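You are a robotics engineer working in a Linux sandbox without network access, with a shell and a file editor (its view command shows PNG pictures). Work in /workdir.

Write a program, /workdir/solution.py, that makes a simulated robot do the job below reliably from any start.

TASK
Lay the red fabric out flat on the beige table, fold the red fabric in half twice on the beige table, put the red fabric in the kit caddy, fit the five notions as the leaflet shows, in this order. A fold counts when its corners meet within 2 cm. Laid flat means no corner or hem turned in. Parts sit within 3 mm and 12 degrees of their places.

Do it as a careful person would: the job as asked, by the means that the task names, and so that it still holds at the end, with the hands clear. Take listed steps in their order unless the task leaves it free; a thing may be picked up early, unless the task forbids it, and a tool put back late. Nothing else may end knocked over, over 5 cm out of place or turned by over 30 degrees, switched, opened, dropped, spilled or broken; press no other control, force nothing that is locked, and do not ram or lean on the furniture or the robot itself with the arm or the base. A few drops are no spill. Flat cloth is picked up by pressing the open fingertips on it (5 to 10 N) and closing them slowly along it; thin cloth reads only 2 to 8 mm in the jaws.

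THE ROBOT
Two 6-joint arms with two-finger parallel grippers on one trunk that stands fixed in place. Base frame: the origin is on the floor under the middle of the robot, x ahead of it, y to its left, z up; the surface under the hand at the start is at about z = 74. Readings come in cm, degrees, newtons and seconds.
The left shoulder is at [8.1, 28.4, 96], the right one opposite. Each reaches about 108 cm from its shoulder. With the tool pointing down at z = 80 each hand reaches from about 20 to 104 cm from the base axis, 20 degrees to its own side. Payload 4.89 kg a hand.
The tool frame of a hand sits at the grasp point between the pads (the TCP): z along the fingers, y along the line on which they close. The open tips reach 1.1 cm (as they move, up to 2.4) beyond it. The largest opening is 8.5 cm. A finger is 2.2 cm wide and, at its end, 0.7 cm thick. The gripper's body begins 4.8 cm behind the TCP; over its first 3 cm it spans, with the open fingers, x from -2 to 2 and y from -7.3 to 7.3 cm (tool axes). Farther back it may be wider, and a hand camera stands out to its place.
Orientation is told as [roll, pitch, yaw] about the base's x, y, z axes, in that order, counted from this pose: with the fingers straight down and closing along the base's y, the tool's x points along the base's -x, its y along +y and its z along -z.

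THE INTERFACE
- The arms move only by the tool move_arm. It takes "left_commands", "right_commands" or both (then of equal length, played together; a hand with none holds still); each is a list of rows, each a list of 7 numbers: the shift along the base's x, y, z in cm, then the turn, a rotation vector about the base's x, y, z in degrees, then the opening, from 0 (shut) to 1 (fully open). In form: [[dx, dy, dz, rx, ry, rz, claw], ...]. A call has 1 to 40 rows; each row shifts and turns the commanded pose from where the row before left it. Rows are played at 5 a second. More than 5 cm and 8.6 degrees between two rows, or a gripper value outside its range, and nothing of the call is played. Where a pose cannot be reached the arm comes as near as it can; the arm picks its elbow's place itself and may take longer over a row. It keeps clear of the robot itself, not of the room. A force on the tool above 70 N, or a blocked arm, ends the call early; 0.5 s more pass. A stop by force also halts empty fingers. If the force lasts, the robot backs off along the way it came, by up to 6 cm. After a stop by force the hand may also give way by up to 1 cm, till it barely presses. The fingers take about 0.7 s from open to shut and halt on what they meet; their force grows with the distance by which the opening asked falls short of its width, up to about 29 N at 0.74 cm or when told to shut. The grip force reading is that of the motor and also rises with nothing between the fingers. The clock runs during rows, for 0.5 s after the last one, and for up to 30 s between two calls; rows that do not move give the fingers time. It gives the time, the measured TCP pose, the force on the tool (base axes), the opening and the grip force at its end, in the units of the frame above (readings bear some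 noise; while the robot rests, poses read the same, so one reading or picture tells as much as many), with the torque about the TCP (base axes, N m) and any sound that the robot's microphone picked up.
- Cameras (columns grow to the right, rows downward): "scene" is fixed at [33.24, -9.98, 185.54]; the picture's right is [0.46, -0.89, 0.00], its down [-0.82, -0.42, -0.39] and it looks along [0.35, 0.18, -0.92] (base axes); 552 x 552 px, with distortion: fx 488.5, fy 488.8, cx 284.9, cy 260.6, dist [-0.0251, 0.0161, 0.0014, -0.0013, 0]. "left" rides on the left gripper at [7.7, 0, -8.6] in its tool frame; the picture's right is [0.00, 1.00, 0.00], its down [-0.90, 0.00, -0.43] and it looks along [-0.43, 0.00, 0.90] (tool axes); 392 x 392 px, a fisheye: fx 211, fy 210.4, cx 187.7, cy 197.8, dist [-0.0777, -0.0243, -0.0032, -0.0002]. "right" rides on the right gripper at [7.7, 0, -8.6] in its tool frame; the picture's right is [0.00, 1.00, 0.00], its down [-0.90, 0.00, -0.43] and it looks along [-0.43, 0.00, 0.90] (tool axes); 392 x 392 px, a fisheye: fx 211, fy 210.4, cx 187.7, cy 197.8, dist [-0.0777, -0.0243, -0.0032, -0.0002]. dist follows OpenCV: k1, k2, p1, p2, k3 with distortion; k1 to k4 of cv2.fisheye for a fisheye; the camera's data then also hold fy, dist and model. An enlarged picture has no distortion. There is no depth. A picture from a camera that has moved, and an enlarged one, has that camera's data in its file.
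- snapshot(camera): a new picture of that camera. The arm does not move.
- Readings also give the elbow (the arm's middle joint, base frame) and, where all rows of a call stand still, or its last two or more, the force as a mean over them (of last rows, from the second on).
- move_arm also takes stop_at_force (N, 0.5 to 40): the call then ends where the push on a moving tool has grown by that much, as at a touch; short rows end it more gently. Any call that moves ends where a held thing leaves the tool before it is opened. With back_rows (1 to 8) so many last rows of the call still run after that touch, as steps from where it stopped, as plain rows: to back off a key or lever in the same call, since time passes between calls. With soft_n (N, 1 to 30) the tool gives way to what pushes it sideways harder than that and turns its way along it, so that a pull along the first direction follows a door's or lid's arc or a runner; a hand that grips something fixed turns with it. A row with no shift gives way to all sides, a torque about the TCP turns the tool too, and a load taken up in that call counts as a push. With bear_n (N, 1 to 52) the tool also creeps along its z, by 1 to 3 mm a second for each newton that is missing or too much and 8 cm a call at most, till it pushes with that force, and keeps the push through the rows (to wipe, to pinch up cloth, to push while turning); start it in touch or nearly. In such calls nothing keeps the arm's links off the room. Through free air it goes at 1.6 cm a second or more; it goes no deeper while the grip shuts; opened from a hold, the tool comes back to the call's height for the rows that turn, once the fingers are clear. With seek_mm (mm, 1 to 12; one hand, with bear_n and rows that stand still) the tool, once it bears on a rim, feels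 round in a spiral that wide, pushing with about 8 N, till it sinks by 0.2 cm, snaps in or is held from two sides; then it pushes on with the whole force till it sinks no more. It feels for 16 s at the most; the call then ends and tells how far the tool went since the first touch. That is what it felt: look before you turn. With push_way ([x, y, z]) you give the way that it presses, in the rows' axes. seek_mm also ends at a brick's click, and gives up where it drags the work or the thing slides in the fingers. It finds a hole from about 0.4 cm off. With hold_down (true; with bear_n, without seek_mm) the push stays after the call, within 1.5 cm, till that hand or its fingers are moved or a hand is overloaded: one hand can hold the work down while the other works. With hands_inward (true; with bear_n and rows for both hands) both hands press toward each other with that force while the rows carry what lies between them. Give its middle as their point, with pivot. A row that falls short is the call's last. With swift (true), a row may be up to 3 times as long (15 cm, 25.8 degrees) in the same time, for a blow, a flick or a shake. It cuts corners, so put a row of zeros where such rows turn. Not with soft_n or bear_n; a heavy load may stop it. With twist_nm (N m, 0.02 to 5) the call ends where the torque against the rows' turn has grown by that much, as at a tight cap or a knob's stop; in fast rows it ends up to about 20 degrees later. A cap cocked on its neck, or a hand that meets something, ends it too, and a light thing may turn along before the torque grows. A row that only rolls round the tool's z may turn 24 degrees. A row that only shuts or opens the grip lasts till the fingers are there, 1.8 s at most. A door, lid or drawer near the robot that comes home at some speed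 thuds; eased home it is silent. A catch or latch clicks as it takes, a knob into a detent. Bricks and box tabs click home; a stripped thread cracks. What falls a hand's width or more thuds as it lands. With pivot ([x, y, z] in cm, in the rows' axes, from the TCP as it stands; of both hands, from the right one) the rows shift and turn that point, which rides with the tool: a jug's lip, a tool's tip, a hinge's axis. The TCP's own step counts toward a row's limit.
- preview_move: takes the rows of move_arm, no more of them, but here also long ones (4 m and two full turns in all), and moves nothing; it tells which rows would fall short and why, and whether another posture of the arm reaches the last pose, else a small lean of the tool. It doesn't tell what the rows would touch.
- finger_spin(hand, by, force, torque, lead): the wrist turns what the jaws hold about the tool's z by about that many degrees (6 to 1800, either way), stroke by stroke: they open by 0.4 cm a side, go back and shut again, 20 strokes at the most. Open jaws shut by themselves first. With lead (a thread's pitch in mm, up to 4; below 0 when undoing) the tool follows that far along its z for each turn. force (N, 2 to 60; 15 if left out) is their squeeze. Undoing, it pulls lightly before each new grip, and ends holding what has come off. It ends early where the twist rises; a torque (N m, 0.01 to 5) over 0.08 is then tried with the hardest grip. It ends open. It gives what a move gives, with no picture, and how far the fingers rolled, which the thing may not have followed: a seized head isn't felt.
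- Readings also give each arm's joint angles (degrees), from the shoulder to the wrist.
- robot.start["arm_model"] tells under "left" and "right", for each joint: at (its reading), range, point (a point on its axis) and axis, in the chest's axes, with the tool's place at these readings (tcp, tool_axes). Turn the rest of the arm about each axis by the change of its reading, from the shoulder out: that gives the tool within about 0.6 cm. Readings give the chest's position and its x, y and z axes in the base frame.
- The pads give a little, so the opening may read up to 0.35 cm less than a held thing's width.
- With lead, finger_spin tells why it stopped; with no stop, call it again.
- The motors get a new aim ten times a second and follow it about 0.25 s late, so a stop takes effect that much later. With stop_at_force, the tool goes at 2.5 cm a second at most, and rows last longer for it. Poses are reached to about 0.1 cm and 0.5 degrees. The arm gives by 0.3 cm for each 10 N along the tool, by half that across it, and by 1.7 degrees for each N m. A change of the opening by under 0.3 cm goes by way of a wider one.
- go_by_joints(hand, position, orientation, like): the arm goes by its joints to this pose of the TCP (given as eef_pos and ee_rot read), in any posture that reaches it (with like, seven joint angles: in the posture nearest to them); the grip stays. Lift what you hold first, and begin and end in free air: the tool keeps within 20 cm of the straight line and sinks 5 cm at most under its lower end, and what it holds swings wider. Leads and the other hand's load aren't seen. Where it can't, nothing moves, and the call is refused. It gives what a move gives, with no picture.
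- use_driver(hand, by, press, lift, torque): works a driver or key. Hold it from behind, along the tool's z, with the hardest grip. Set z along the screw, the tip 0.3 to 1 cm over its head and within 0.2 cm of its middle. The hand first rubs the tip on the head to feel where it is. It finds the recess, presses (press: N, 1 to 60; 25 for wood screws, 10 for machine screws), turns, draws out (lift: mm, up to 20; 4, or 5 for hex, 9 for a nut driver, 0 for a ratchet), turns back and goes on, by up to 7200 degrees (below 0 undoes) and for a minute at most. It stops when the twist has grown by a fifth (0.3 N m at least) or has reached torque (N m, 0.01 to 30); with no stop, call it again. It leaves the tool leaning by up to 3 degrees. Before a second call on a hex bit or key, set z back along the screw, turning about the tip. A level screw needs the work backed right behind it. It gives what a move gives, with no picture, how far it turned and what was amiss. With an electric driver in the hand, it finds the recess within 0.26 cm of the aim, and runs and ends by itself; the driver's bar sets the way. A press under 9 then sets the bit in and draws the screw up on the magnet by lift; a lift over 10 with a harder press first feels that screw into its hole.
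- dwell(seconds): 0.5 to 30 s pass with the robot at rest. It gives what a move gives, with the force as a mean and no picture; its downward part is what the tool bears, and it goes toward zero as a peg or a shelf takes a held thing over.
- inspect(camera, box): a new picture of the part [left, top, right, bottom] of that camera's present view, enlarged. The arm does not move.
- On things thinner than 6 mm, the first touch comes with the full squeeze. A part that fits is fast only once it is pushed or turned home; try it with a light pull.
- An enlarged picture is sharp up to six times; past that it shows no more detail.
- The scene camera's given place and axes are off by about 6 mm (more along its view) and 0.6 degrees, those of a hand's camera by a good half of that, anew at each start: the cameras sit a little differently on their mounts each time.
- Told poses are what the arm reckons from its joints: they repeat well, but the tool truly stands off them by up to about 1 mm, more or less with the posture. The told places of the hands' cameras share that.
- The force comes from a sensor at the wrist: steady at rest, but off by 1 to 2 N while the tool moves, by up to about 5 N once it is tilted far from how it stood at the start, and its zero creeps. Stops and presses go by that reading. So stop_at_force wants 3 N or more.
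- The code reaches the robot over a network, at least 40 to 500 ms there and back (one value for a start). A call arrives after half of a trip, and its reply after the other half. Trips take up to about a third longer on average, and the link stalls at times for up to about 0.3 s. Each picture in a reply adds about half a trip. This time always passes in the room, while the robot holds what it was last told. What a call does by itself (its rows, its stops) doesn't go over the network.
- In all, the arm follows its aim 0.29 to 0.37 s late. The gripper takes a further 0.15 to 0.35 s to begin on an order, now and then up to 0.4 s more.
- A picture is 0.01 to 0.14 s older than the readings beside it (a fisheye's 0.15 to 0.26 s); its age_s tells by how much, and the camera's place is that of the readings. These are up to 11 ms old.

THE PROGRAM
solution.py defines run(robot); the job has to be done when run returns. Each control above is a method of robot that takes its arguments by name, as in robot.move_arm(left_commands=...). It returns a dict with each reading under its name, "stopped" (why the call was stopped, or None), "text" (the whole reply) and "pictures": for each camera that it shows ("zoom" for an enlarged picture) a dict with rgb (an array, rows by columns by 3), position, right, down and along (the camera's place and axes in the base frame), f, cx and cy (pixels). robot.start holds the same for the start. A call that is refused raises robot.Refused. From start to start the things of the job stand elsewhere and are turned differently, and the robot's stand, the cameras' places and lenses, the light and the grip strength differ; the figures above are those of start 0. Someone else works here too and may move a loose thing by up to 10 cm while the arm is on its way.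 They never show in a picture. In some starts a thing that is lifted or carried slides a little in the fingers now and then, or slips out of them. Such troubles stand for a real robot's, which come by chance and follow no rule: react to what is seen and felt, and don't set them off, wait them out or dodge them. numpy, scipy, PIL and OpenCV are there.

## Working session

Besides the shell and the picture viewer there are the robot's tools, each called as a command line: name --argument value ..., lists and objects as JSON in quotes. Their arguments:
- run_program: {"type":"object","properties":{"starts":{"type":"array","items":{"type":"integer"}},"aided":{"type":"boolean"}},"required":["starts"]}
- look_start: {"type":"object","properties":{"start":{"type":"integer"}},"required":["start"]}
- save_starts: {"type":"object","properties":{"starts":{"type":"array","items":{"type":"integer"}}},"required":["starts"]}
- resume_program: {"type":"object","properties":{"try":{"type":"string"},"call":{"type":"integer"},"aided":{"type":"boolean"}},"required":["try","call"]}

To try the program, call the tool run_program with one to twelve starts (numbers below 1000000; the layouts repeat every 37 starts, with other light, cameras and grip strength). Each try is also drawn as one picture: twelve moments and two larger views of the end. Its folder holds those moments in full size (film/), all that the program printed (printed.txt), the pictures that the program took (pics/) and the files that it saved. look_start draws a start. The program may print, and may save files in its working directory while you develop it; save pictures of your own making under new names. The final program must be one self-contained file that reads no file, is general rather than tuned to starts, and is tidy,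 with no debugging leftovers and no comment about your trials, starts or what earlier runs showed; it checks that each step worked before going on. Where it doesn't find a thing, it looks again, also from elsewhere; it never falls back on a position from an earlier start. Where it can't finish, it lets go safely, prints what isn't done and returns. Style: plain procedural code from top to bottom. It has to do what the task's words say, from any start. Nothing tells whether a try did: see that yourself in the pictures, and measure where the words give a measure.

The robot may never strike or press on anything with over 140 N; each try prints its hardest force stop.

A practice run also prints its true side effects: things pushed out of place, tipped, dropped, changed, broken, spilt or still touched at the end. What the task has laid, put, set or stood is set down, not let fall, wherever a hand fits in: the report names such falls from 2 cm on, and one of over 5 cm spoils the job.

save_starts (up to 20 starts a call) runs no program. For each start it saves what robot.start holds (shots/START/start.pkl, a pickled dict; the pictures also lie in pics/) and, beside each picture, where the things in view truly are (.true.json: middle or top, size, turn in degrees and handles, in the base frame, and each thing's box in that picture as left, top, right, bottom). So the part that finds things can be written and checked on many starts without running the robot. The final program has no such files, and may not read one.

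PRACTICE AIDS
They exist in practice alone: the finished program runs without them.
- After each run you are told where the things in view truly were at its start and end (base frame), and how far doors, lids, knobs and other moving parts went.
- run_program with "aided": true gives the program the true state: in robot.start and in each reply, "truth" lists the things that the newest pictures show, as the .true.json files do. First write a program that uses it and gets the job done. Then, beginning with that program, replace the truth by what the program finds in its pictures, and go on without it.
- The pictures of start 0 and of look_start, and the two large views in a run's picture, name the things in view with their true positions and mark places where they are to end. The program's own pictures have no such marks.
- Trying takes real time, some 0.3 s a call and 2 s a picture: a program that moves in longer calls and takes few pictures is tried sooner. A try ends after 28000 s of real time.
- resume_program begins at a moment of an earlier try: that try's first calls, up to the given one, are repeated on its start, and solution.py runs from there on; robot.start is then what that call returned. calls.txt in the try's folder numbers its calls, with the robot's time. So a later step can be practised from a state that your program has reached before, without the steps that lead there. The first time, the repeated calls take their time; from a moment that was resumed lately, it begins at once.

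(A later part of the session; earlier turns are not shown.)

```bash
cd /workdir && cat src/d_spread.py
```

```text
# ---------------------------------------------------------------- seeing the fabric

LONG, SHORT = 46.0, 30.0
BLUR = 0.12  # how far the outline seen lies outside the true one
PRESS = 0.15  # how much deeper than a touch the fingertips go to press with about 6 N
LANE = 28.0  # from the table's right edge to the middle of the free part of its top
DANGLE_X = 66.0  # fabric that hangs this far from the trunk leaves a hand room to come at it from the side


def on_table(x, y, height=0):
    """A point told from the table's front right corner."""
    return above(KNOWN["table"] + (x, y), height)


def other(hand):
    return HANDS[hand == "left"]


def rise(hand, height):
    """The waypoint that lifts a hand to at least that height."""
    return eased(hand, above(position(hand), max(position(hand)[2] - TABLE, height)), orientation(hand))


def stand_by(hand):
    """The way that takes a hand up and out of the other one's view."""
    return [rise(hand, 16), (on_table(12, LANE + 7 + 43 * SIDE[hand], 30), rpy(), WIDE)]


def fabric_patch(picture, points):
    """Which of a 2-d array of points show the fabric."""
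    red, green, blue = cv2.split(cv2.GaussianBlur(sample(picture, picture["rgb"], points), (0, 0), 1))
    pink = ((red + blue) / 2 - green > 0.035 * red + 2) & (red > blue)
    return largest_patch(ndimage.binary_opening(pink, iterations=2))


def fabric_outline(picture, low, high, height):
    """The fabric's outline within a rectangle, counterclockwise with a point each 0.25 cm; or None."""
    points = grid(low, high, height, 0.1)
    patch = fabric_patch(picture, points).astype(np.uint8)
    patch = cv2.morphologyEx(patch, cv2.MORPH_CLOSE, cv2.getStructuringElement(cv2.MORPH_ELLIPSE, (35, 35)))
    contours, _ = cv2.findContours(patch, cv2.RETR_EXTERNAL, cv2.CHAIN_APPROX_NONE)
    if not contours or cv2.contourArea(contours[0]) < 60 / 0.1 ** 2:
        return None
    line = ndimage.gaussian_filter1d(points[0, 0, :2] + 0.1 * contours[0][:, 0, ::-1], 1.5, 0, mode="wrap")
    run = np.concatenate([[0], np.cumsum(np.linalg.norm(np.diff(line, axis=0), axis=1))])
    return np.column_stack([np.interp(np.arange(0, run[-1], 0.25), run, values) for values in line.T])


def look_at_fabric():
    """The fabric's outline, seen from over the table; from elsewhere too if it is missing or washed out."""
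    seen = []
    for hand, y in (("right", LANE - 2), ("left", LANE + 8), ("right", LANE - 15)):
        move({other(hand): stand_by(other(hand)), hand: [rise(hand, 16)]})
        hover(hand, on_table(22, y, 30), rpy())
        picture = snapshot(hand)
        line = fabric_outline(picture, on_table(-8, -8), on_table(48, 66), 0.3)
        if line is not None:
            rim = sample(picture, picture["rgb"][..., 0], np.array([[above(point, 0.3) for point in line]]))
            seen.append((np.mean(rim > 253), line))
            if seen[-1][0] < 0.1 or len(seen) > 1:
                break
    if not seen:
        raise RuntimeError("the fabric wasn't found")
    return min(seen, key=lambda view: view[0])[1]


def area_of(line):
    return cv2.contourArea(line.astype(np.float32))


def depth_in(line, point):
    """How far inside an outline a point lies; below zero, outside."""
    return cv2.pointPolygonTest(line.astype(np.float32), point.tolist(), True)


def box_of(line, along):
    """The rectangle that fits an outline: middle, and direction, length and width of the axis nearest along."""
    chords = (np.roll(line, -24, 0) - line) @ [1, 1j]
    turn = wrap(np.degrees(np.angle(np.sum(chords ** 4))) / 4, 90, along)
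    axes = np.array([heading(turn), heading(turn + 90)])
    low, high = np.transpose([(np.median(values[values < values.min() + 2]), np.median(values[values > values.max() - 2]))
                              for values in axes @ line.T])
    return (low + high) / 2 @ axes, turn, *(high - low - 2 * BLUR)


def tips_of(line):
    """Where an outline comes to a point: place, direction into the fabric and angle between the two edges."""
    def edges(near, far):
        ahead, behind = (np.roll(line, way * far, 0) - np.roll(line, way * near, 0) for way in (-1, 1))
        first, last = (np.degrees(np.arctan2(edge[:, 1], edge[:, 0])) for edge in (ahead, behind))
        return first, (last - first) % 360

    _, bend = edges(0, 10)
    first, angle = edges(2, 16)
    sharpest = (bend == ndimage.minimum_filter1d(bend, 17, mode="wrap")) & (bend < 150)
    return [dict(place=line[index], inward=first[index] + angle[index] / 2, angle=angle[index])
            for index in np.flatnonzero(sharpest)]


def outermost_tip(line, hand):
    """The tip that stands out most on that hand's side, the sharper the better."""
    return max(tips_of(line), key=lambda tip: SIDE[hand] * tip["place"][1] - max(tip["angle"] - 95, 0) / 6)


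def square_tips(line, within):
    return [tip for tip in tips_of(line) if abs(tip["angle"] - 90) < within]


def long_hem(line, way):
    """The two corners, by hand, of the long hem that lies free farthest along x (way 1) or against it (-1)."""
    def along_edge(tip, far):
        return abs(abs(wrap(angle_of(far["place"] - tip["place"]) - tip["inward"])) - 45) < 25

    tips = sorted(square_tips(line, 32), key=lambda tip: -tip["place"][1])
    hems = [dict(left=left, right=right) for index, left in enumerate(tips) for right in tips[index + 1:]
            if -4.5 < length(left["place"] - right["place"]) - LONG < 1.2
            and along_edge(left, right) and along_edge(right, left)
            and min(left["place"][0], right["place"][0]) > KNOWN["table"][0] - 0.5]
    return max(hems, key=lambda hem: way * (hem["left"]["place"] + hem["right"]["place"])[0], default=None)


def free_far_hem(line):
    """The far long hem, if it lies free and the fabric lies spread behind it."""
    hem = long_hem(line, 1)
    behind = hem and all(end["place"][0] > line[:, 0].mean() for end in hem.values())
    return behind and area_of(line) > 0.55 * LONG * SHORT and hem


def straight_hem(line, way):
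    """Like long_hem, for fabric that lies open: told from its sides, since a corner may be bent up."""
    middle, turn, deep, wide = box_of(line, 0)
    return {hand: dict(place=placed([*middle, turn], [way * deep / 2, side * wide / 2, 0])[:2],
                       inward=turn + angle_of((-way, -side))) for hand, side in SIDE.items()}


def heap_points(line):
    """Points that lie well inside the fabric's outline."""
    points = grid(line.min(0), line.max(0), 0, 1).reshape(-1, 3)[:, :2]
    return [point for point in points if depth_in(line, point) > 3.5]


# ---------------------------------------------------------------- laying the fabric flat

def within_reach(hand, place, turned):
    return length(place + 24 * turned.apply(UP) - (6, 42 * SIDE[hand], 94)) < 89


def eased(hand, place, turned):
    """A waypoint whose tool leans outward just enough for the arm to reach it."""
    for tilt in range(0, 61, 3):
        leaning = lean(outward(hand, place), tilt, 0) * turned
        if within_reach(hand, place, leaning):
            break
    return place, leaning


def touch_down(hand, spots, yaw, gap, ground=0):
    """Bring both fingertips down on the fabric at the first spot, leaning so as to reach the others too."""
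    if length((position(other(hand)) - above(spots[0], 0))[:2]) < 36 and position(other(hand))[2] > TABLE + 8:
        if not holds_fabric(other(hand)):
            move({other(hand): stand_by(other(hand))})
    for yaw, tilt in [(way, tilt) for way in (yaw, outward(hand, spots[0])) for tilt in range(0, 41, 4)]:
        turned = lean(wrap(yaw, 180, outward(hand, spots[0])), tilt, yaw)
        back = tip_reach(gap) * turned.apply(UP) + (ground + 1.1 * np.sin(np.radians(tilt))) * UP
        if all(within_reach(hand, above(spot, 5) + back, turned) for spot in spots):
            move({hand: [rise(hand, 14), (*eased(hand, above(spots[0], 12) + back, turned), gap),
                         (above(spots[0], 5) + back, turned), above(spots[0], 1.4) + back]}, rest=1)
            return move({hand: [above(spots[0], -0.8) + back]}, step=0.25, stop_at_force=4)
    return False


def holds_fabric(hand):
    return 0.095 < opening(hand) < 2


def pinch(hand, tip, inset=1.85, ground=0):
    """Pinch a tip of the fabric up from the table. Tells whether the jaws hold it."""
    gaps = np.linspace(4, 0, 9)
    yaw = wrap(tip["inward"], 180, -90 * SIDE[hand])
    if not touch_down(hand, [tip["place"] + inset * heading(tip["inward"])], yaw, gaps[0], ground):
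        return False
    pressed, turned = position(hand) - (PRESS + tip_reach(gaps[0])) * UP, orientation(hand)
    move({hand: [(pressed + tip_reach(gap) * UP, rpy(yaw=2 * (gaps[0] - gap)) * turned, gap) for gap in gaps]}, rest=4)
    move({hand: [position(hand) + 0.3 * UP, (), (), position(hand) + 3 * UP]}, step=1.5)
    if not holds_fabric(hand):
        move({hand: [(None, None, gaps[0])]}, rest=3)
    return holds_fabric(hand)


def shake(hands, swing):
    """Shake the hanging fabric back and forth, so that its folds fall out."""
    rows = [[share * swing, 0, 0, 0, 0, 0, 0] for share in (0.5, -1, 0, 1, 0, -1, 0, 1, 0, -0.5, 0, 0, 0, 0)]
    KNOWN["readings"] = KNOWN["robot"].move_arm(swift=True, **{hand + "_commands": rows for hand in hands})


def release_fabric(hands):
    """Lower what the hands hold of the fabric to the table, open them and lift them off."""
    hands = list(filter(holds_fabric, hands))
    if hands:
        places = {hand: np.clip(position(hand), on_table(10, 5, 4), on_table(32, 52, 4)) for hand in hands}
        move({hand: [rise(hand, 5), eased(hand, places[hand], orientation(hand)), (None, None, 4.0)]
              for hand in hands}, step=3, rest=4)
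        move({hand: [rise(hand, 14)] for hand in hands}, step=2)


def dangling(hand, y, height):
    """A waypoint for the one hand that carries the fabric; y counts from the lane's middle to the hand's side."""
    side = SIDE[hand]
    place = above((DANGLE_X, KNOWN["table"][1] + LANE + side * y), height)
    return eased(hand, place, lean(-25 * side, 0.6 * height, -90 * side))


def from_side(place, toward, distance):
    """The waypoint at which the open hand, nearly level and with its camera below, points at a place."""
    turned = lean(toward, 68, toward)
    return place + distance * turned.apply(UP), turned, WIDE


def lowest_tip(picture, axis, toward):
    """The lowest 3 cm of the fabric that hangs around an upright axis: their middle as seen, and their area."""
    heights, aside = np.meshgrid(np.arange(2, 48, 0.1), np.arange(-20, 20, 0.1), indexing="ij")
    points = above(axis, 0) + heights[..., None] * UP + aside[..., None] * [*heading(toward + 90), 0]
    patch = fabric_patch(picture, points)
    if patch.sum() < 30 / 0.1 ** 2:
        raise RuntimeError("the hanging fabric wasn't seen")
    tip = largest_patch(patch & (heights < heights[patch].min() + 3))
    return points[tip].mean(0), tip.sum() * 0.1 ** 2


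def catch_lowest_corner(hand):
    """Let the fabric hang from the other hand and take its lowest corner, from the side that shows it edge-on."""
    holder = other(hand)
    move({hand: stand_by(hand)})
    move({holder: [rise(holder, 15), dangling(holder, 5, 35), dangling(holder, 5, 66)]})
    shake([holder], 9)
    axis, views = position(holder), []
    for toward in SIDE[hand] * np.array([-43, -115]):
        move({hand: [from_side(above(axis, 20), toward, 22)]}, rest=3)
        picture = snapshot(hand)
        views.append((picture, *lowest_tip(picture, axis, toward), toward))
    tip = crossing(view[:2] for view in views)
    toward = min(views, key=lambda view: view[2])[3]
    move({hand: [from_side(tip, toward, 16), from_side(tip, toward, 6)]})
    move({hand: [from_side(tip, toward, 0.3), *((None, None, gap) for gap in np.linspace(WIDE, 0, 9))]}, step=1.2, rest=4)
    return holds_fabric(hand)


def look_past_holder(hand):
    """The fabric's outline as this hand sees it while the other one holds on; or None."""
    move({hand: [rise(hand, 14)]})
    hover(hand, on_table(20, LANE + 13 * SIDE[hand], 26), rpy())
    return fabric_outline(snapshot(hand), on_table(-2, -2), on_table(46, 60), 0.3)


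def hem_end(line, hand):
    """Of the two corners that trail behind a diagonal, at best the one that a long hem joins to the other hand."""
    held = position(other(hand))[:2]
    tips = [tip for tip in square_tips(line, 20) if tip["place"][0] < held[0] - 10 and length(tip["place"] - held) > 24]
    return min(tips, key=lambda tip: (length(tip["place"] - held) < 31, tip["place"][0]), default=None)


def pinch_hem_end(hand):
    for inset in (1.85, 2.25, 2.65):
        line = look_past_holder(hand)
        tip = line is not None and hem_end(line, hand)
        if not tip or not holds_fabric(other(hand)):
            return False
        if pinch(hand, tip, inset):
            return True
    return False


def held_apart(span, yaw, *way):
    """Waypoints of the two hands as they carry the fabric between them through pairs of x and height."""
    return {hand: [eased(hand, on_table(x, LANE + side * span / 2, height), rpy(yaw=-yaw * side)) for x, height in way]
            for hand, side in SIDE.items()}


def hang_between_hands(span, yaw):
    """Lift the fabric by two tips and draw it nearly taut. Gives the distance between the hands, or 0."""
    slack = min(length(position("left") - position("right")) - 2, span - 7)
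    move({hand: [rise(hand, 24)] for hand in HANDS})
    move(held_apart(slack, yaw, (14, 36)), rest=2)
    if move(held_apart(span, yaw, (14, 36)), step=0.4, stop_at_force=3.5):
        span = length(position("left") - position("right")) - 1
        move(held_apart(span, yaw, (14, 36)))
    return span if all(map(holds_fabric, HANDS)) else 0


def let_hem_fall(hand):
    away = position(hand) + (-1, 3 * SIDE[hand], 2)
    move({hand: [(None, None, 3.0)]}, rest=4)
    move({hand: [away]}, step=0.8)
    move({hand: [rise(hand, 14)]}, step=2.5)


def lay_over_edge(hand):
    """Draw the fabric by a long hem toward the robot and let that hem hang free over the table's edge.

    The hand named lets go only once the other one has seen the fabric lie open.
    """
    span = hang_between_hands(LONG - 3, 45)
    if span > LONG - 9:
        shake(HANDS, 8)
        move(held_apart(span, 45, (36, 35), (34, 31), (24, 27), (12, 20), (3, 9), (-0.5, 4), (-1.5, 2.7)), step=2)
        let_hem_fall(other(hand))
        line = look_past_holder(other(hand))
        if line is not None and free_far_hem(line):
            let_hem_fall(hand)


def take_diagonal(hand):
    """Let go with this hand and take the corner that hangs farthest from the other. Gives their distance, or 0."""
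    move({hand: [(None, None, WIDE)]}, rest=2)
    return catch_lowest_corner(hand) and hang_between_hands(np.hypot(LONG, SHORT) - 6, 90)


def take_hem_end(hand, span):
    """Change over from a diagonal to a long hem with this hand. Tells whether both hands hold on.

    Laid down by the diagonal between the hands, the fabric shows its other two corners.
    """
    shake(HANDS, 8)
    move(held_apart(span, 90, (-3, 32), (-3, 18), (9, 7), (29, 5)), step=3)
    release_fabric([hand])
    return pinch_hem_end(hand)


def open_out(line, hand):
    """Take the fabric up and try to lay it down open, its near hem over the table's edge."""
    hem = area_of(line) > 0.7 * LONG * SHORT and long_hem(line, -1)
    if pinch(hand, hem[hand] if hem else outermost_tip(line, hand)) and hem and pinch(other(hand), hem[other(hand)]):
        lay_over_edge(hand)
    for handover in range(5):
        hand = other(hand) if holds_fabric(hand) else hand
        if not holds_fabric(other(hand)):
            return
        span = take_diagonal(hand)
        if span and handover == 0 and not hem:
            span = take_diagonal(other(hand))  # a tip pinched from a heap is often a fold, not a corner
        if span and take_hem_end(hand, span):
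            lay_over_edge(hand)


def slide(strokes, gap, turn):
    """Press on the fabric and slide it, turning it by an angle. strokes gives each hand's place, goal and yaw."""
    if not all(touch_down(hand, (place, goal), yaw, gap) for hand, (place, goal, yaw) in strokes.items()):
        raise RuntimeError("the fabric lies out of reach")
    ways = {}
    for hand, (place, goal, _) in strokes.items():
        pressed = position(hand) - PRESS * UP
        ways[hand] = [pressed, (pressed + [*(goal[:2] - place[:2]), 0], rpy(yaw=turn) * orientation(hand))]
    move(ways, step=0.8, turn=5, rest=1)
    move({hand: [position(hand) + 4 * UP] for hand in strokes}, step=2)


def slide_hem(hem, x, way):
    """Draw the near (way -1) or far (1) hem by both its ends till it lies square at x from the table's edge."""
    askew = angle_of(hem["left"]["place"] - hem["right"]["place"]) - 90
    strokes = {}
    for hand in HANDS:
        inset = np.array([-3.6 * way, -2.0 * SIDE[hand], 0])
        strokes[hand] = (placed([*hem[hand]["place"], askew], inset),
                         on_table(x, LANE + SIDE[hand] * LONG / 2) + inset, -45 * SIDE[hand])
    slide(strokes, 0, -askew)


def touch_corner(hand, corner, ground=0):
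    """Set the shut fingers on the fabric near a corner. Gives the stroke from there to the corner, or None."""
    spots = [above(corner["place"] + inset * heading(corner["inward"]), 0) for inset in (4.2, 1.2)]
    return spots[1] - spots[0] if touch_down(hand, spots, wrap(corner["inward"] + 90, 180), 0, ground) else None


def iron(hand, corner, ground=0):
    """Stroke a corner outward and press it down. The hand stays on it."""
    stroke = touch_corner(hand, corner, ground)
    if stroke is not None:
        first, last = position(hand), position(hand) + stroke
        move({hand: [first + 0.35 * UP, (), last + 0.35 * UP, (), last - PRESS * UP]}, step=0.5, rest=3)


def iron_hems(line, ways):
    """Iron the corners of the far (way 1) or near (-1) hem, the other hand holding a far corner down meanwhile."""
    touch_corner("left", straight_hem(line, 1)["left"])
    for hand, order in (("right", ways[::-1]), ("left", ways)):
        for way in order:
            iron(hand, straight_hem(line, way)[hand])


def lies_open(line):
    _, turn, deep, wide = box_of(line, 0)
    return abs(turn) < 20 and abs(deep - SHORT) < 1.5 and abs(wide - LONG) < 1.5 and area_of(line) > 0.98 * deep * wide


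def lies_flat(line, slack=0.7):
    """Whether the fabric lies open on the table and reaches to within slack of its rectangle's four corners."""
    corners = [corner["place"] for way in (1, -1) for corner in straight_hem(line, way).values()]
    reached = all(depth_in(line, corner) > -slack for corner in corners)
    return reached and lies_open(line) and np.all(line > KNOWN["table"])


def smooth_fabric():
    """If the fabric's far hem lies free, draw all of it onto the table by that hem. Gives the outline."""
    line = look_at_fabric()
    for _ in range(2):
        if not free_far_hem(line):
            break
        slide_hem(free_far_hem(line), SHORT + 2, 1)
        line = look_at_fabric()
        if lies_open(line):
            iron_hems(line, (1, -1))
            line = look_at_fabric()
        if lies_flat(line):
            break
    return line


def put_fabric_down():
    """Leave whatever the hands hold of the fabric lying on the free part of the table."""
    hands = list(filter(holds_fabric, HANDS))
    if len(hands) == 1:
        hand, way = hands[0], ((3, 35), (0, 58), (-8, 56), (-6, 45), (8, 22), (21, 5))
        move({other(hand): stand_by(other(hand))})
        move({hand: [rise(hand, 15), *(dangling(hand, y, height) for y, height in way)]}, step=3)
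    release_fabric(hands)


def spread_fabric():
    """Lay the fabric out flat. Gives its outline."""
    for attempt, hand in enumerate(("right", "right", "left") * 4):
        try:
            put_fabric_down()
            line = smooth_fabric()
            if lies_flat(line):
                return line
            if attempt > 3 and lies_flat(line, slack=1.2):
                print("Not quite flat: the tip of a corner stays bent in. Going on with it as it is.")
                return line
            open_out(line, hand)
        except RuntimeError as trouble:
            print(f"Spreading the fabric anew, as {trouble}.")
    put_fabric_down()
    raise RuntimeError("the fabric wouldn't lie flat")
```

```bash
cd /workdir && cat src/e_fold.py src/f_run.py; cat dev/shim.py dev/e.py dev/b.sh
```

```text
# ---------------------------------------------------------------- folding and stowing the fabric

OVERHANG = 1.7  # how far a hem is slid over the table's edge, so that a finger gets under it
OFF_MIDDLE = 2.2  # the packet is gripped this much nearer its four loose corners, so that none of them flops over


def hem_grip(point, inward, tilt, roll, gap=0.0, flip=-90):
    """The waypoint that puts the lower finger's inner tip on a point, the fingers tilted toward inward."""
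    leaning = lean(inward, tilt, inward)
    turned = leaning * rpy(roll=roll) * rpy(yaw=flip)
    offset = leaning.apply([gap / 2, 0, 1.1 * abs(np.sin(np.radians(roll)))])
    return point + offset + tip_reach(gap) * turned.apply(UP), turned, gap


def scoop_ways(edge, inward, tilt, roll, flip=-90):
    """Ways to a hem that juts over the table's edge: one brings a finger up under it, one shuts the jaws on it."""
    def waypoint(inside, height, gap=6.0):
        return hem_grip(above(edge[:2] + inside * heading(inward), height), inward, tilt, roll, gap, flip)

    under = [waypoint(*step) for step in ((-4, 3), (-3.6, -2.6), (-0.45, -2.8), (-0.45, -0.5), (-0.3, 0.5), (0.3, 0.75))]
    gaps = [*np.linspace(6, 0, 9), 0]
    return under, [(*waypoint(0.3, 0.75, before)[:2], gap) for before, gap in zip(gaps, gaps[1:])]


def scoop(ways):
    """Take hems from the table's edge along each hand's pair of ways; unless all hands hold, back out again."""
    move({hand: [rise(hand, 12), (under[0][0] + 6 * UP, *under[0][1:]), under[0]] for hand, (under, _) in ways.items()})
    move({hand: under for hand, (under, _) in ways.items()}, step=1, rest=1)
    move({hand: shut for hand, (_, shut) in ways.items()}, rest=3)
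    if all(map(holds_fabric, ways)):
        return True
    move({hand: [*shut[::-1], (), (), under[0]] for hand, (under, shut) in ways.items()}, step=1)
    return False


def first_reachable(hand, plans):
    """Of some plans (scoop ways, then a further way), the first that the arm can follow."""
    for (under, shut), way in plans:
        if reachable({hand: [rise(hand, 12), *under, (under[1][0] - 0.8, *under[1][1:]), shut[-1], *way]}):
            return (under, shut), way
    raise RuntimeError("the fabric lies out of reach")


def lay_hem_down(hands, inward):
    """Open the jaws a little and sweep on, so that the hem slips out and falls flat."""
    move({hand: [(None, None, 2.1)] for hand in hands}, rest=3)
    ways = {}
    for hand in hands:
        beyond = position(hand) + [*(4 * heading(inward)), 0.7]
        ways[hand] = [eased(hand, place, orientation(hand)) for place in (beyond, beyond + 5 * UP)]
    move(ways, step=1)


def hem_turn(end, landing, side, tilt, back, roll):
    """The plan to scoop up the near hem close to its end and to turn it over in an arc till it is at landing."""
    y = end - side * (3.2 - 1.2 * np.tan(np.radians(roll)))
    arc = []
    for share in np.linspace(0, 1, 11)[1:]:
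        point = on_table(0.3 + (landing - 0.3) * share, y, 0.8 + 10.5 * np.sin(np.pi * share))
        arc.append(hem_grip(point, 0, tilt - (tilt + back) * share, roll * side, flip=-90 * side))
    return scoop_ways(on_table(0, y), 0, tilt, roll * side, -90 * side), arc


def fold_lengthwise(line):
    """Fold the near long hem onto the far one. Gives the fabric's outline afterward."""
    deep = box_of(line, 0)[2]
    slide_hem(straight_hem(line, -1), -OVERHANG, -1)
    line = look_at_fabric()
    move({hand: stand_by(hand) for hand in HANDS})
    plans = {}
    for hand, side in SIDE.items():
        corner = straight_hem(line, 1)[hand]["place"] - KNOWN["table"]
        overhang = deep - corner[0]
        if abs(overhang - OVERHANG) > 0.8:
            return line
        plans[hand] = first_reachable(hand, [
            hem_turn(corner[1], corner[0] - overhang - 1.0, side, tilt, back, roll)
            for tilt, back in ((45, 20), (38, 10), (30, 0)) for roll in (0, 15, -15, 30, -30, 45)])
    if scoop({hand: plan[0] for hand, plan in plans.items()}):
        move({hand: plan[1] for hand, plan in plans.items()}, step=1.5, rest=1)
        lay_hem_down(HANDS, 0)
        iron_hems(look_at_fabric(), [1])
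    return look_at_fabric()


def fold_crosswise(line):
    """Fold the strip's right end onto its left end. Gives the fabric's outline afterward."""
    middle, turn, long, _ = box_of(line, 90)
    goal = above((middle[0], KNOWN["table"][1] + 3.8 - OVERHANG), 0)
    slide({"right": (middle + (3.8 - long / 2) * heading(turn), goal, turn)}, WIDE, 90 - turn)
    line = look_at_fabric()
    middle, turn, long, _ = box_of(line, 90)
    end = middle + long / 2 * heading(turn)
    lying = (end[1] - KNOWN["table"][1]) / heading(turn)[1]
    if abs(long - lying - OVERHANG) > 0.8:
        return line
    move({"left": stand_by("left")})
    edge, landing = end - lying * heading(turn), lying - OVERHANG - 1.5
    peel = [(2, 4, 55), (8, 7, 55), (22, 9, 55), (landing - 5.4, 6, 55), (landing - 1.4, 3.5, 55),
            (landing, 1.6, 50), (landing, 1.55, 12), (landing, 1.5, -25)]
    ways, way = first_reachable("right", [
        (scoop_ways(edge, turn, 55, roll),
         [hem_grip(above(edge + inside * heading(turn), height), turn, tilt, roll) for inside, height, tilt in peel])
        for roll in (0, -15, -30, 15, -45)])
    if scoop({"right": ways}):
        move({"right": way}, step=1.5, rest=1)
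        lay_hem_down(["right"], turn)
        iron("left", straight_hem(look_at_fabric(), 1)["left"])
    return look_at_fabric()


def has_size(line, long, wide):
    """Whether the fabric's layers lie on each other: it covers a rectangle of that size and hardly more."""
    turn = box_of(line, 90)[1]
    excess = np.ptp(line @ np.transpose([heading(turn), heading(turn + 90)]), axis=0) - (long, wide)
    return -1.5 < excess[0] < 1.7 and -1.2 < excess[1] < 1.5 and area_of(line) > 0.9 * long * wide


def fold_twice(line):
    """Fold the flat fabric in half twice. Gives its outline, or None if a fold came out untidy."""
    line = fold_lengthwise(line)
    for _ in range(3):
        if has_size(line, LONG, SHORT / 2):
            line = fold_crosswise(line)
    return line if has_size(line, LONG / 2, SHORT / 2) else None


def take_packet(line, open_end):
    """Turn the packet's open end over the table's edge and grip all its layers. Gives its way into the tray."""
    middle, turn, long, _ = box_of(line, open_end)
    slide({"left": (middle + (long / 2 - 9) * heading(turn), on_table(8 - OVERHANG, LANE + 14), turn - 270)},
          WIDE, 180 - turn)
    middle, turn, _, _ = box_of(look_at_fabric(), 0)
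    move({"right": stand_by("right")})
    middle += OFF_MIDDLE * heading(turn + 90)
    edge = middle + (KNOWN["table"][0] - middle[0]) / heading(turn)[0] * heading(turn)
    lift = [(above(edge + (x, 0), height), turn, tilt) for x, height, tilt in ((2, 6, 30), (7, 16, 10), (17, 27, 0))]
    caddy = KNOWN["caddy"]
    lay = [(placed(caddy, above((TRAY_MIDDLE - OFF_MIDDLE + height / 15, y), height)), caddy[2] + 90, tilt)
           for y, height, tilt in ((11, 27, 0), (12, 21.5, 0), (8, 19, 5), (3, 16, 15), (-4, 9.5, 25), (-8, 2.2, 32))]
    ways, way = first_reachable("left", [
        (scoop_ways(edge, turn, 45, roll), [eased("left", *hem_grip(*pose, roll)[:2]) for pose in lift + lay])
        for roll in (0, 15, 30)])
    return way if scoop({"left": ways}) else None


def look_at_tray():
    """The outline of the fabric in and around the caddy, or None."""
    tray = placed(KNOWN["caddy"], above((TRAY_MIDDLE, 0), TRAY_FLOOR))
    move({"left": [rise("left", 16)]})
    hover("left", tray + (6, 0, 22), rpy())
    return fabric_outline(snapshot("left"), tray - (30, 25, 0), tray + (20, 30, 0), TRAY_FLOOR + 0.7)


def lies_in_tray(line):
    if line is None:
        return False
    axes = np.transpose([heading(KNOWN["caddy"][2]), heading(KNOWN["caddy"][2] + 90)])
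    inside = np.all(abs((line - KNOWN["caddy"][:2]) @ axes - (TRAY_MIDDLE, 0)) < (10.5, HALF_WIDTH))
    return inside and has_size(line, LONG / 2, SHORT / 2)


def fetch_fabric():
    """Take fabric that lies badly in or by the caddy back to the free part of the table."""
    for inward in (-90, 0, -45):
        line = look_at_tray()
        if line is None:
            return
        if pinch("left", dict(place=line.mean(0), inward=inward), 0, TRAY_FLOOR):
            move({"left": [rise("left", 25), rise("left", 50)]}, step=2)
            move({"left": [eased("left", on_table(19, LANE, 50), orientation("left"))]}, step=2)
            put_fabric_down()
            return


def stow_packet(line):
    """Lay the folded fabric in the caddy's tray. Tells whether it lies there, still folded."""
    find_caddy()
    way = take_packet(line, 90) or take_packet(look_at_fabric(), 180) or take_packet(look_at_fabric(), 180)
    if not way:
        return False
    move({"left": way}, step=1.5, rest=1)
    move({"left": [(None, None, 2.1)]}, rest=3)
    back = heading(KNOWN["caddy"][2] - 90)
    move({"left": [position("left") + [*(far * back), up] for far, up in ((1.5, 0.7), (2.8, 3), (3, 10))]}, step=1)
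    line = look_at_tray()
    if lies_in_tray(line):
        iron("left", straight_hem(line, -1)["right"], TRAY_FLOOR)
        line = look_at_tray()
    return lies_in_tray(line)


def put_fabric_away():
    """Lay the fabric flat, fold it and put it in the tray; where a step comes out untidy, begin anew."""
    for _ in range(6):
        line = spread_fabric()
        try:
            line = fold_twice(line)
            if line is None:
                continue
            if stow_packet(line):
                return
        except RuntimeError as trouble:
            print(f"Beginning anew with the fabric, as {trouble}.")
            put_fabric_down()
        fetch_fabric()
    raise RuntimeError("the fabric wouldn't come into the tray evenly folded")


# ---------------------------------------------------------------- the job

def get_ready():
    """Find the caddy, the table and the fabric, and make room for spreading it."""
    find_caddy(calibrate=True)
    KNOWN["mat"] = KNOWN["caddy"][1]
    move({"left": [(above(KNOWN["caddy"], 30), rpy())]})
    find_table()
    KNOWN["heap"] = heap_points(look_at_fabric())
    move({"right": stand_by("right")})
    clear_table()
    KNOWN["heap"] = []


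def withdraw():
    """Set down whatever a hand still holds, and lift both hands clear."""
    for hand in HANDS:
        try:
            if KNOWN["gap"][hand] == 0 and opening(hand) > 0.06:
                move({hand: [above(position(hand), 3)]}, step=0.5, stop_at_force=4)
                move({hand: [(None, None, opening(hand) + 1.5)]}, rest=3)
            move({hand: [rise(hand, 25)]}, step=2)
        except (RuntimeError, KNOWN["robot"].Refused) as trouble:
            print(f"The {hand} hand isn't clear: {trouble}.")


def run(robot):
    begin(robot)
    to_do = ["lay the fabric flat, fold it twice, put it in the caddy", *(f"fit the {name}" for name in NOTIONS)]
    try:
        get_ready()
        put_fabric_away()
        to_do.pop(0)
        for name in NOTIONS:
            fit_notion(name)
            to_do.pop(0)
        print("The fabric is folded and in the caddy, and the five notions are fitted.")
    except (RuntimeError, robot.Refused) as trouble:
        print(f"Stopped, as {trouble}. Not done: {', '.join(to_do)}.")
    withdraw()

# ---- development shim
import time, pickle, builtins
DBG={'truth':{}, 't0':time.time(),'n':0,'pics':[]}
def log(*a):
    with open('log.txt','a') as f: builtins.print(*[np.round(x,2).tolist() if isinstance(x,(np.ndarray,float)) else x for x in a],file=f)
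class Spy:
    def __init__(s,r): s.r=r; s.start=r.start; s.Refused=r.Refused; s.note(r.start)
    def note(s,r):
        for t in r.get('truth') or []: DBG['truth'][t['name']+('' if 'centre' in t else ' top')]=t
    def __getattr__(s,n):
        def call(**k):
            r=getattr(s.r,n)(**k); s.note(r); DBG['n']+=1
            if n=='move_arm':
                ex=[l[:150] for l in r['text'].split('\n') if not l.startswith(('left_','right_','chest','time_s','left joints','right joints'))]
                log('  #%d t=%.0f'%(DBG['n'],r['time_s']),*['%s%d %s %s F%s o%.2f'%(h[0],len(k[h+'_commands']),r[h+'_eef_pos'],r[h+'_ee_rot'],r[h+'_contact_force'],r[h+'_opening']) for h in HANDS if h+'_commands' in k],*ex)
            if n=='preview_move' and 'fall short' in r['text']: log('  preview',r['text'][:170].replace('\n',' | '))
            for p in (r.get('pictures') or {}).values():
                p['truth']=dict(DBG['truth']); p['call']=DBG['n']; p['hand']=k.get('camera')
            return r
        return call
def true(n):
    for k,t in DBG['truth'].items():
        if n in k and (k.endswith(' top')==n.endswith(' top')): return t
def keep(tag,pic,**more):
    q={k:v for k,v in pic.items() if k!='colour'}; q.update(more,tag=tag,cast=KNOWN['cast'].get(pic.get('hand')),known={k:KNOWN.get(k) for k in('table','caddy')})
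    pickle.dump(q,open('k%03d_%s.pkl'%(pic.get('call',0),tag),'wb')); return pic
def cloth_truth(tag='',hand=None):
    if hand:
        if not DBG['truth']: return
        KNOWN['robot'].snapshot(camera=hand); C=np.array(true('red fabric')['own_corners']); d=np.linalg.norm(C-position(hand)+[0,0,2.4],axis=1); log(tag,'corner',d.argmin(),d.min()); return
    t=true('red fabric')
    if t:
        C=np.array(t['own_corners']); log('TRUE',tag,t['own_corners'],' '.join('%d%d:%.1f'%(i,j,np.linalg.norm(C[i]-C[j])) for i,j in((3,0),(2,1),(3,2),(0,1),(3,1),(0,2))),t['lies_open'],t['top_z'])
        return C

_run=run
def run(robot):
    import traceback
    try:
        spy=Spy(robot)
        if len(spy.start.get('pictures') or {})<3: spy.start=dict(spy.start,pictures={h:spy.snapshot(camera=h)['pictures'][h] for h in HANDS})
        begin(spy); experiment(KNOWN['robot'])
    except Exception: log(traceback.format_exc()); builtins.print('EXC')
    log('real',time.time()-DBG['t0'],'sim',KNOWN['readings']['time_s'])
_fo=fabric_outline
def fabric_outline(picture,*a,**k):
    line=_fo(picture,*a,**k); keep('fab',picture,line=line); cloth_truth('look#%d area %.0f'%(DBG['n'],area_of(line) if line is not None else 0)); return line
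_lt=lowest_tip
def lowest_tip(p,a,t):
    keep('low',p,axis=a,toward=t); r=_lt(p,a,t); DBG.setdefault('lt',[]).append((p,*r)); cloth_truth('hang#%d'%DBG['n']); return r
def _cl(r,h):
    v=DBG['lt'][-2:]; C=np.array(true('red fabric')['own_corners']); x=crossing(q[:2] for q in v); k=np.linalg.norm(C-x,axis=1).argmin()
    return ['c%d'%k,x-C[k],[v[0][2],v[1][2]],opening(h)]
def brief(x):
    if isinstance(x,np.ndarray): return np.round(x,2).tolist() if x.size<7 else '..'
    if isinstance(x,(float,np.floating)): return round(float(x),2)
    if isinstance(x,(tuple,list)): return [brief(v) for v in x] if len(x)<5 else '..'
    if isinstance(x,dict): return {k:brief(v) for k,v in x.items()} if len(x)<4 else '..'
    if isinstance(x,Rotation): return np.round(x.as_euler('xyz',degrees=True)).tolist()
    if isinstance(x,np.bool_): return bool(x)
    return x
def traced(name,after=None):
    f=globals()[name]
    def g(*a,**k):
        r=f(*a,**k); more=''
        try: more=brief(after(r,*a)) if after else ''
        except Exception as e: more='-'
        log('>',name,'#%d t%.0f'%(DBG['n'],KNOWN['readings']['time_s']),*[brief(x) for x in a],'->',brief(r),more); return r
    globals()[name]=g
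def _size(r,line,*a):
    t=box_of(line,90)[1]; return [np.ptp(line@np.transpose([heading(t),heading(t+90)]),axis=0),box_of(line,90)[1:],area_of(line)]
def _tn(r,name,*a): t=true(name); return [r[0]-t['centre'],t['tilt']]
for n in 'pinch hang_between_hands take_hem_end sits_in_seat scoop set_aside stand_up fit_notion lies_in_tray'.split(): traced(n)
traced('has_size',_size); traced('spread_fabric',lambda r:box_of(r,0)); traced('sight_notion',lambda r,n:[*_tn(r,n),KNOWN['lying'][n]])
traced('catch_lowest_corner',_cl); traced('plan_grip'); traced('insert',lambda r,n,h:[position('left')[2]-TABLE-h,opening('left')])
traced('find_caddy',lambda r,*a:KNOWN['caddy']-[*true('kit caddy')['centre'][:2],0])
def state():
    log('STATE',repr({k:({a:np.round(b,3).tolist() for a,b in KNOWN[k].items()} if isinstance(KNOWN[k],dict) else np.round(KNOWN[k],3).tolist()) for k in('table','caddy','mat','mount','places','cast')}))
traced('get_ready',lambda r:state())
def restore(start):
    for k,v in STATES[start].items(): KNOWN[k]={a:np.array(b) for a,b in v.items()} if isinstance(v,dict) else np.array(v)
    for h in HANDS:
        if opening(h)<1.2: KNOWN['gap'][h]=0
def guarded(f,*a):
    import traceback
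    try: return f(*a)
    except Exception:
        log(traceback.format_exc()); builtins.print('EXC'); withdraw()
CAP=1600
class Cap(Exception): pass
_oo=take_diagonal
def take_diagonal(h):
    if KNOWN['readings']['time_s']>CAP-400: raise Cap()
    return _oo(h)
_sf=spread_fabric
def spread_fabric():
    if KNOWN['readings']['time_s']>CAP-500: raise Cap()
    return _sf()
_sn=sight_notion
def sight_notion(n):
    r=_sn(n)
    if r and length(r[0][:2]-seat_of(n))<3: log('> seat',n.split()[0],np.array([length(r[0][:2]-seat_of(n)),r[0][2]-TABLE]),'-> ')
    return r
def experiment(robot):
    get_ready()
    guarded(put_fabric_away)
    for n in NOTIONS:
        if KNOWN['readings']['time_s']<CAP: guarded(fit_notion,n)
    withdraw()
cd /workdir; python3 - <<'E'
import glob
S={}
for f in sorted(glob.glob('runs/*/log.txt')):
    for l in open(f):
        if l.startswith('STATE'): S[f.split('/')[1]]=eval(l[6:])
open('dev/states.py','w').write('STATES='+repr(S)+'\n')
E
cat src/*.py dev/shim.py dev/states.py dev/e.py > solution.py; python3 -m py_compile solution.py
```

```bash
cd /workdir && ls runs/055_start77 | head -20; grep -n -E "^(>|TRUE)" runs/055_start77/log.txt | cut -c1-260 | sed -n 20,80p
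```

```text
calls.txt
film
film.png
k047_fab.pkl
k085_fab.pkl
k095_low.pkl
k097_low.pkl
k108_low.pkl
k110_low.pkl
k123_fab.pkl
k141_fab.pkl
k148_fab.pkl
k159_fab.pkl
k178_fab.pkl
k189_fab.pkl
k212_fab.pkl
k216_fab.pkl
k227_fab.pkl
k246_fab.pkl
k257_fab.pkl
98:> hang_between_hands #131 t237 43.0 45 -> 41.18 
107:TRUE look#141 area 1176 [[67.1, -45.1, 74.1], [68.5, 0.3, 74.1], [40.8, 0.3, 74.2], [40.4, -43.1, 70.3]] 30:27.0 21:27.7 32:43.6 01:45.4 31:51.8 02:52.5 0.89 76.0
113:TRUE look#148 area 1146 [[67.1, -45.1, 74.1], [68.6, 0.3, 74.1], [40.9, 0.2, 73.3], [40.4, -43.1, 70.3]] 30:27.0 21:27.7 32:43.4 01:45.4 31:51.9 02:52.3 0.9 75.9
123:TRUE look#159 area 1313 [[76.1, -44.9, 74.1], [76.6, 0.6, 74.1], [47.2, 0.7, 74.1], [46.8, -44.6, 74.1]] 30:29.3 21:29.4 32:45.3 01:45.5 31:54.1 02:54.0 1.0 74.8
141:TRUE look#178 area 1318 [[76.1, -44.9, 74.1], [76.7, 0.5, 74.1], [47.2, 0.8, 74.1], [46.8, -44.6, 74.1]] 30:29.3 21:29.5 32:45.4 01:45.4 31:54.1 02:54.1 1.0 74.8
142:> spread_fabric #178 t343 -> .. [[61.76, -21.94], -0.37, 28.87, 45.02]
152:TRUE look#189 area 1268 [[69.6, -46.2, 74.1], [70.7, -0.8, 74.1], [41.2, -0.3, 73.8], [41.9, -45.4, 71.4]] 30:27.8 21:29.5 32:45.2 01:45.4 31:53.2 02:54.0 0.98 74.8
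170:> scoop #208 t386 {'left': ['..', '..'], 'right': ['..', '..']} -> False 
173:TRUE look#212 area 1248 [[69.6, -46.2, 74.1], [70.3, -0.7, 74.1], [41.2, -0.6, 72.8], [42.7, -45.3, 71.2]] 30:27.1 21:29.1 32:44.8 01:45.5 31:52.5 02:53.7 0.97 74.8
174:> has_size #212 t396 .. 46.0 15.0 -> False [[45.63, 28.91], [90.51, 44.91, 27.55], 1247.72]
175:> has_size #212 t396 .. 46.0 15.0 -> False [[45.63, 28.91], [90.51, 44.91, 27.55], 1247.72]
176:> has_size #212 t396 .. 46.0 15.0 -> False [[45.63, 28.91], [90.51, 44.91, 27.55], 1247.72]
177:> has_size #212 t396 .. 23.0 15.0 -> False [[45.63, 28.91], [90.51, 44.91, 27.55], 1247.72]
180:TRUE look#216 area 1251 [[69.6, -46.2, 74.1], [70.3, -0.7, 74.1], [41.2, -0.6, 72.8], [42.7, -45.3, 71.2]] 30:27.1 21:29.1 32:44.8 01:45.5 31:52.5 02:53.7 0.97 74.8
190:TRUE look#227 area 1321 [[76.1, -44.6, 74.1], [75.7, 0.8, 74.1], [46.2, 0.4, 74.1], [46.8, -44.8, 74.1]] 30:29.3 21:29.5 32:45.2 01:45.4 31:54.0 02:54.0 1.0 74.8
208:TRUE look#246 area 1321 [[76.1, -44.6, 74.1], [75.8, 0.8, 74.1], [46.2, 0.5, 74.1], [46.8, -44.8, 74.1]] 30:29.3 21:29.6 32:45.3 01:45.4 31:54.0 02:54.1 1.0 74.8
209:> spread_fabric #246 t470 -> .. [[61.23, -22.0], 0.78, 28.93, 45.03]
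219:TRUE look#257 area 1289 [[70.1, -45.9, 74.1], [70.9, -0.5, 74.1], [41.5, -0.1, 73.9], [41.8, -45.2, 71.6]] 30:28.4 21:29.4 32:45.2 01:45.4 31:53.4 02:54.0 0.99 74.8
242:> scoop #281 t513 {'left': ['..', '..'], 'right': ['..', '..']} -> False 
245:TRUE look#285 area 1282 [[70.0, -45.9, 74.1], [70.8, -0.4, 74.1], [41.4, -0.2, 73.9], [42.0, -45.1, 71.5]] 30:28.1 21:29.4 32:45.0 01:45.5 31:53.2 02:53.9 0.99 74.8
246:> has_size #285 t523 .. 46.0 15.0 -> False [[45.86, 29.48], [90.22, 44.95, 28.21], 1282.38]
247:> has_size #285 t523 .. 46.0 15.0 -> False [[45.86, 29.48], [90.22, 44.95, 28.21], 1282.38]
248:> has_size #285 t523 .. 46.0 15.0 -> False [[45.86, 29.48], [90.22, 44.95, 28.21], 1282.38]
249:> has_size #285 t523 .. 23.0 15.0 -> False [[45.86, 29.48], [90.22, 44.95, 28.21], 1282.38]
252:TRUE look#289 area 1284 [[70.0, -45.9, 74.1], [70.8, -0.4, 74.1], [41.4, -0.2, 73.9], [42.0, -45.1, 71.5]] 30:28.1 21:29.4 32:45.0 01:45.5 31:53.2 02:53.9 0.99 74.8
262:TRUE look#300 area 1320 [[76.0, -44.7, 74.1], [75.7, 0.7, 74.1], [46.2, 0.3, 74.1], [46.6, -44.9, 74.1]] 30:29.4 21:29.5 32:45.2 01:45.4 31:54.1 02:54.0 1.0 74.8
280:TRUE look#319 area 1321 [[76.0, -44.7, 74.1], [75.8, 0.7, 74.1], [46.2, 0.3, 74.1], [46.6, -44.9, 74.1]] 30:29.4 21:29.6 32:45.2 01:45.4 31:54.1 02:54.0 1.0 74.7
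281:> spread_fabric #319 t597 -> .. [[61.21, -22.06], 0.63, 28.93, 45.06]
291:TRUE look#330 area 1265 [[69.7, -46.3, 74.1], [70.8, -0.9, 74.1], [41.3, -0.4, 73.8], [42.2, -45.4, 71.2]] 30:27.7 21:29.5 32:45.1 01:45.4 31:53.0 02:54.0 0.98 74.8
308:> scoop #348 t640 {'left': ['..', '..'], 'right': ['..', '..']} -> False 
311:TRUE look#352 area 1264 [[69.7, -46.3, 74.1], [70.8, -0.9, 74.1], [41.4, -0.5, 73.8], [42.6, -45.4, 71.2]] 30:27.3 21:29.4 32:45.0 01:45.4 31:52.8 02:53.8 0.98 74.8
312:> has_size #352 t649 .. 46.0 15.0 -> False [[46.05, 29.39], [90.18, 45.04, 28.07], 1264.43]
313:> has_size #352 t649 .. 46.0 15.0 -> False [[46.05, 29.39], [90.18, 45.04, 28.07], 1264.43]
314:> has_size #352 t649 .. 46.0 15.0 -> False [[46.05, 29.39], [90.18, 45.04, 28.07], 1264.43]
315:> has_size #352 t649 .. 23.0 15.0 -> False [[46.05, 29.39], [90.18, 45.04, 28.07], 1264.43]
318:TRUE look#356 area 1262 [[69.7, -46.3, 74.1], [70.8, -0.9, 74.1], [41.4, -0.5, 73.8], [42.6, -45.4, 71.2]] 30:27.3 21:29.4 32:45.0 01:45.4 31:52.8 02:53.8 0.98 74.8
328:TRUE look#367 area 1321 [[75.9, -44.7, 74.1], [75.6, 0.7, 74.1], [46.2, 0.2, 74.1], [46.5, -44.9, 74.1]] 30:29.4 21:29.4 32:45.1 01:45.4 31:54.1 02:53.8 1.0 74.8
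346:TRUE look#386 area 1319 [[76.0, -44.7, 74.1], [75.7, 0.6, 74.1], [46.1, 0.2, 74.1], [46.5, -44.9, 74.1]] 30:29.5 21:29.6 32:45.1 01:45.3 31:54.1 02:53.9 1.0 74.7
347:> spread_fabric #386 t725 -> .. [[61.09, -22.13], 0.6, 28.92, 45.04]
357:TRUE look#397 area 1271 [[69.8, -46.2, 74.1], [70.8, -0.8, 74.1], [41.4, -0.4, 73.8], [42.1, -45.3, 71.4]] 30:27.8 21:29.4 32:45.0 01:45.4 31:53.0 02:53.9 0.98 74.8
379:> scoop #420 t768 {'left': ['..', '..'], 'right': ['..', '..']} -> False 
382:TRUE look#424 area 1271 [[69.8, -46.2, 74.1], [70.8, -0.8, 74.1], [41.5, -0.4, 73.9], [42.1, -45.4, 71.4]] 30:27.8 21:29.3 32:45.1 01:45.4 31:53.1 02:53.8 0.98 74.8
383:> has_size #424 t778 .. 46.0 15.0 -> False [[45.94, 29.33], [90.1, 45.02, 28.06], 1270.97]
384:> has_size #424 t778 .. 46.0 15.0 -> False [[45.94, 29.33], [90.1, 45.02, 28.06], 1270.97]
385:> has_size #424 t778 .. 46.0 15.0 -> False [[45.94, 29.33], [90.1, 45.02, 28.06], 1270.97]
386:> has_size #424 t778 .. 23.0 15.0 -> False [[45.94, 29.33], [90.1, 45.02, 28.06], 1270.97]
389:TRUE look#428 area 1269 [[69.8, -46.2, 74.1], [70.8, -0.8, 74.1], [41.5, -0.4, 73.9], [42.1, -45.4, 71.4]] 30:27.8 21:29.3 32:45.1 01:45.4 31:53.1 02:53.8 0.98 74.8
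399:TRUE look#439 area 1321 [[76.0, -44.7, 74.1], [75.6, 0.6, 74.1], [46.2, 0.1, 74.1], [46.7, -44.9, 74.1]] 30:29.3 21:29.4 32:45.0 01:45.3 31:53.9 02:53.8 1.0 74.8
417:TRUE look#458 area 1319 [[76.1, -44.7, 74.1], [75.6, 0.5, 74.1], [46.1, 0.2, 74.1], [46.7, -44.9, 74.1]] 30:29.4 21:29.5 32:45.1 01:45.2 31:53.8 02:54.0 1.0 74.8
418:> spread_fabric #458 t852 -> .. [[61.18, -22.17], 0.77, 28.92, 45.0]
428:TRUE look#469 area 1311 [[71.0, -44.7, 74.1], [71.1, 0.6, 74.1], [41.7, 0.6, 73.9], [41.8, -44.5, 72.9]] 30:29.2 21:29.4 32:45.1 01:45.3 31:53.8 02:54.0 0.99 74.8
444:> scoop #486 t890 {'left': ['..', '..'], 'right': ['..', '..']} -> True 
450:TRUE look#493 area 669 [[70.7, -44.8, 74.1], [71.6, 0.4, 74.1], [70.5, 0.4, 75.0], [71.2, -44.0, 74.1]] 30:0.9 21:1.4 32:44.4 01:45.2 31:44.4 02:45.2 0.51 75.4
462:TRUE look#506 area 668 [[70.7, -44.8, 74.1], [71.6, 0.4, 74.1], [70.6, 0.4, 74.6], [71.2, -44.1, 74.1]] 30:0.9 21:1.1 32:44.5 01:45.2 31:44.5 02:45.2 0.51 75.4
463:> has_size #506 t940 .. 46.0 15.0 -> True [[46.65, 15.11], [89.53, 45.04, 14.45], 667.85]
470:TRUE look#514 area 665 [[71.0, -51.5, 73.6], [71.0, -6.2, 74.1], [70.0, -6.2, 74.6], [71.4, -50.9, 74.1]] 30:0.9 21:1.1 32:44.7 01:45.3 31:44.7 02:45.3 0.52 75.4
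475:> scoop #519 t967 {'right': ['..', '..']} -> True 
482:TRUE look#527 area 341 [[70.4, -6.4, 74.6], [71.0, -6.2, 74.1], [70.0, -6.1, 74.5], [70.5, -6.3, 74.5]] 30:0.2 21:1.1 32:0.5 01:0.8 31:0.6 02:0.5 0.27 76.0
489:TRUE look#535 area 341 [[70.5, -6.4, 74.6], [71.1, -6.2, 74.1], [70.0, -6.1, 74.4], [70.6, -6.3, 74.5]] 30:0.2 21:1.1 32:0.6 01:0.8 31:0.6 02:0.6 0.27 76.0
490:> has_size #535 t1004 .. 46.0 15.0 -> False [[23.43, 15.53], [90.71, 22.52, 14.63], 340.78]
491:> has_size #535 t1004 .. 46.0 15.0 -> False [[23.43, 15.53], [90.71, 22.52, 14.63], 340.78]
```

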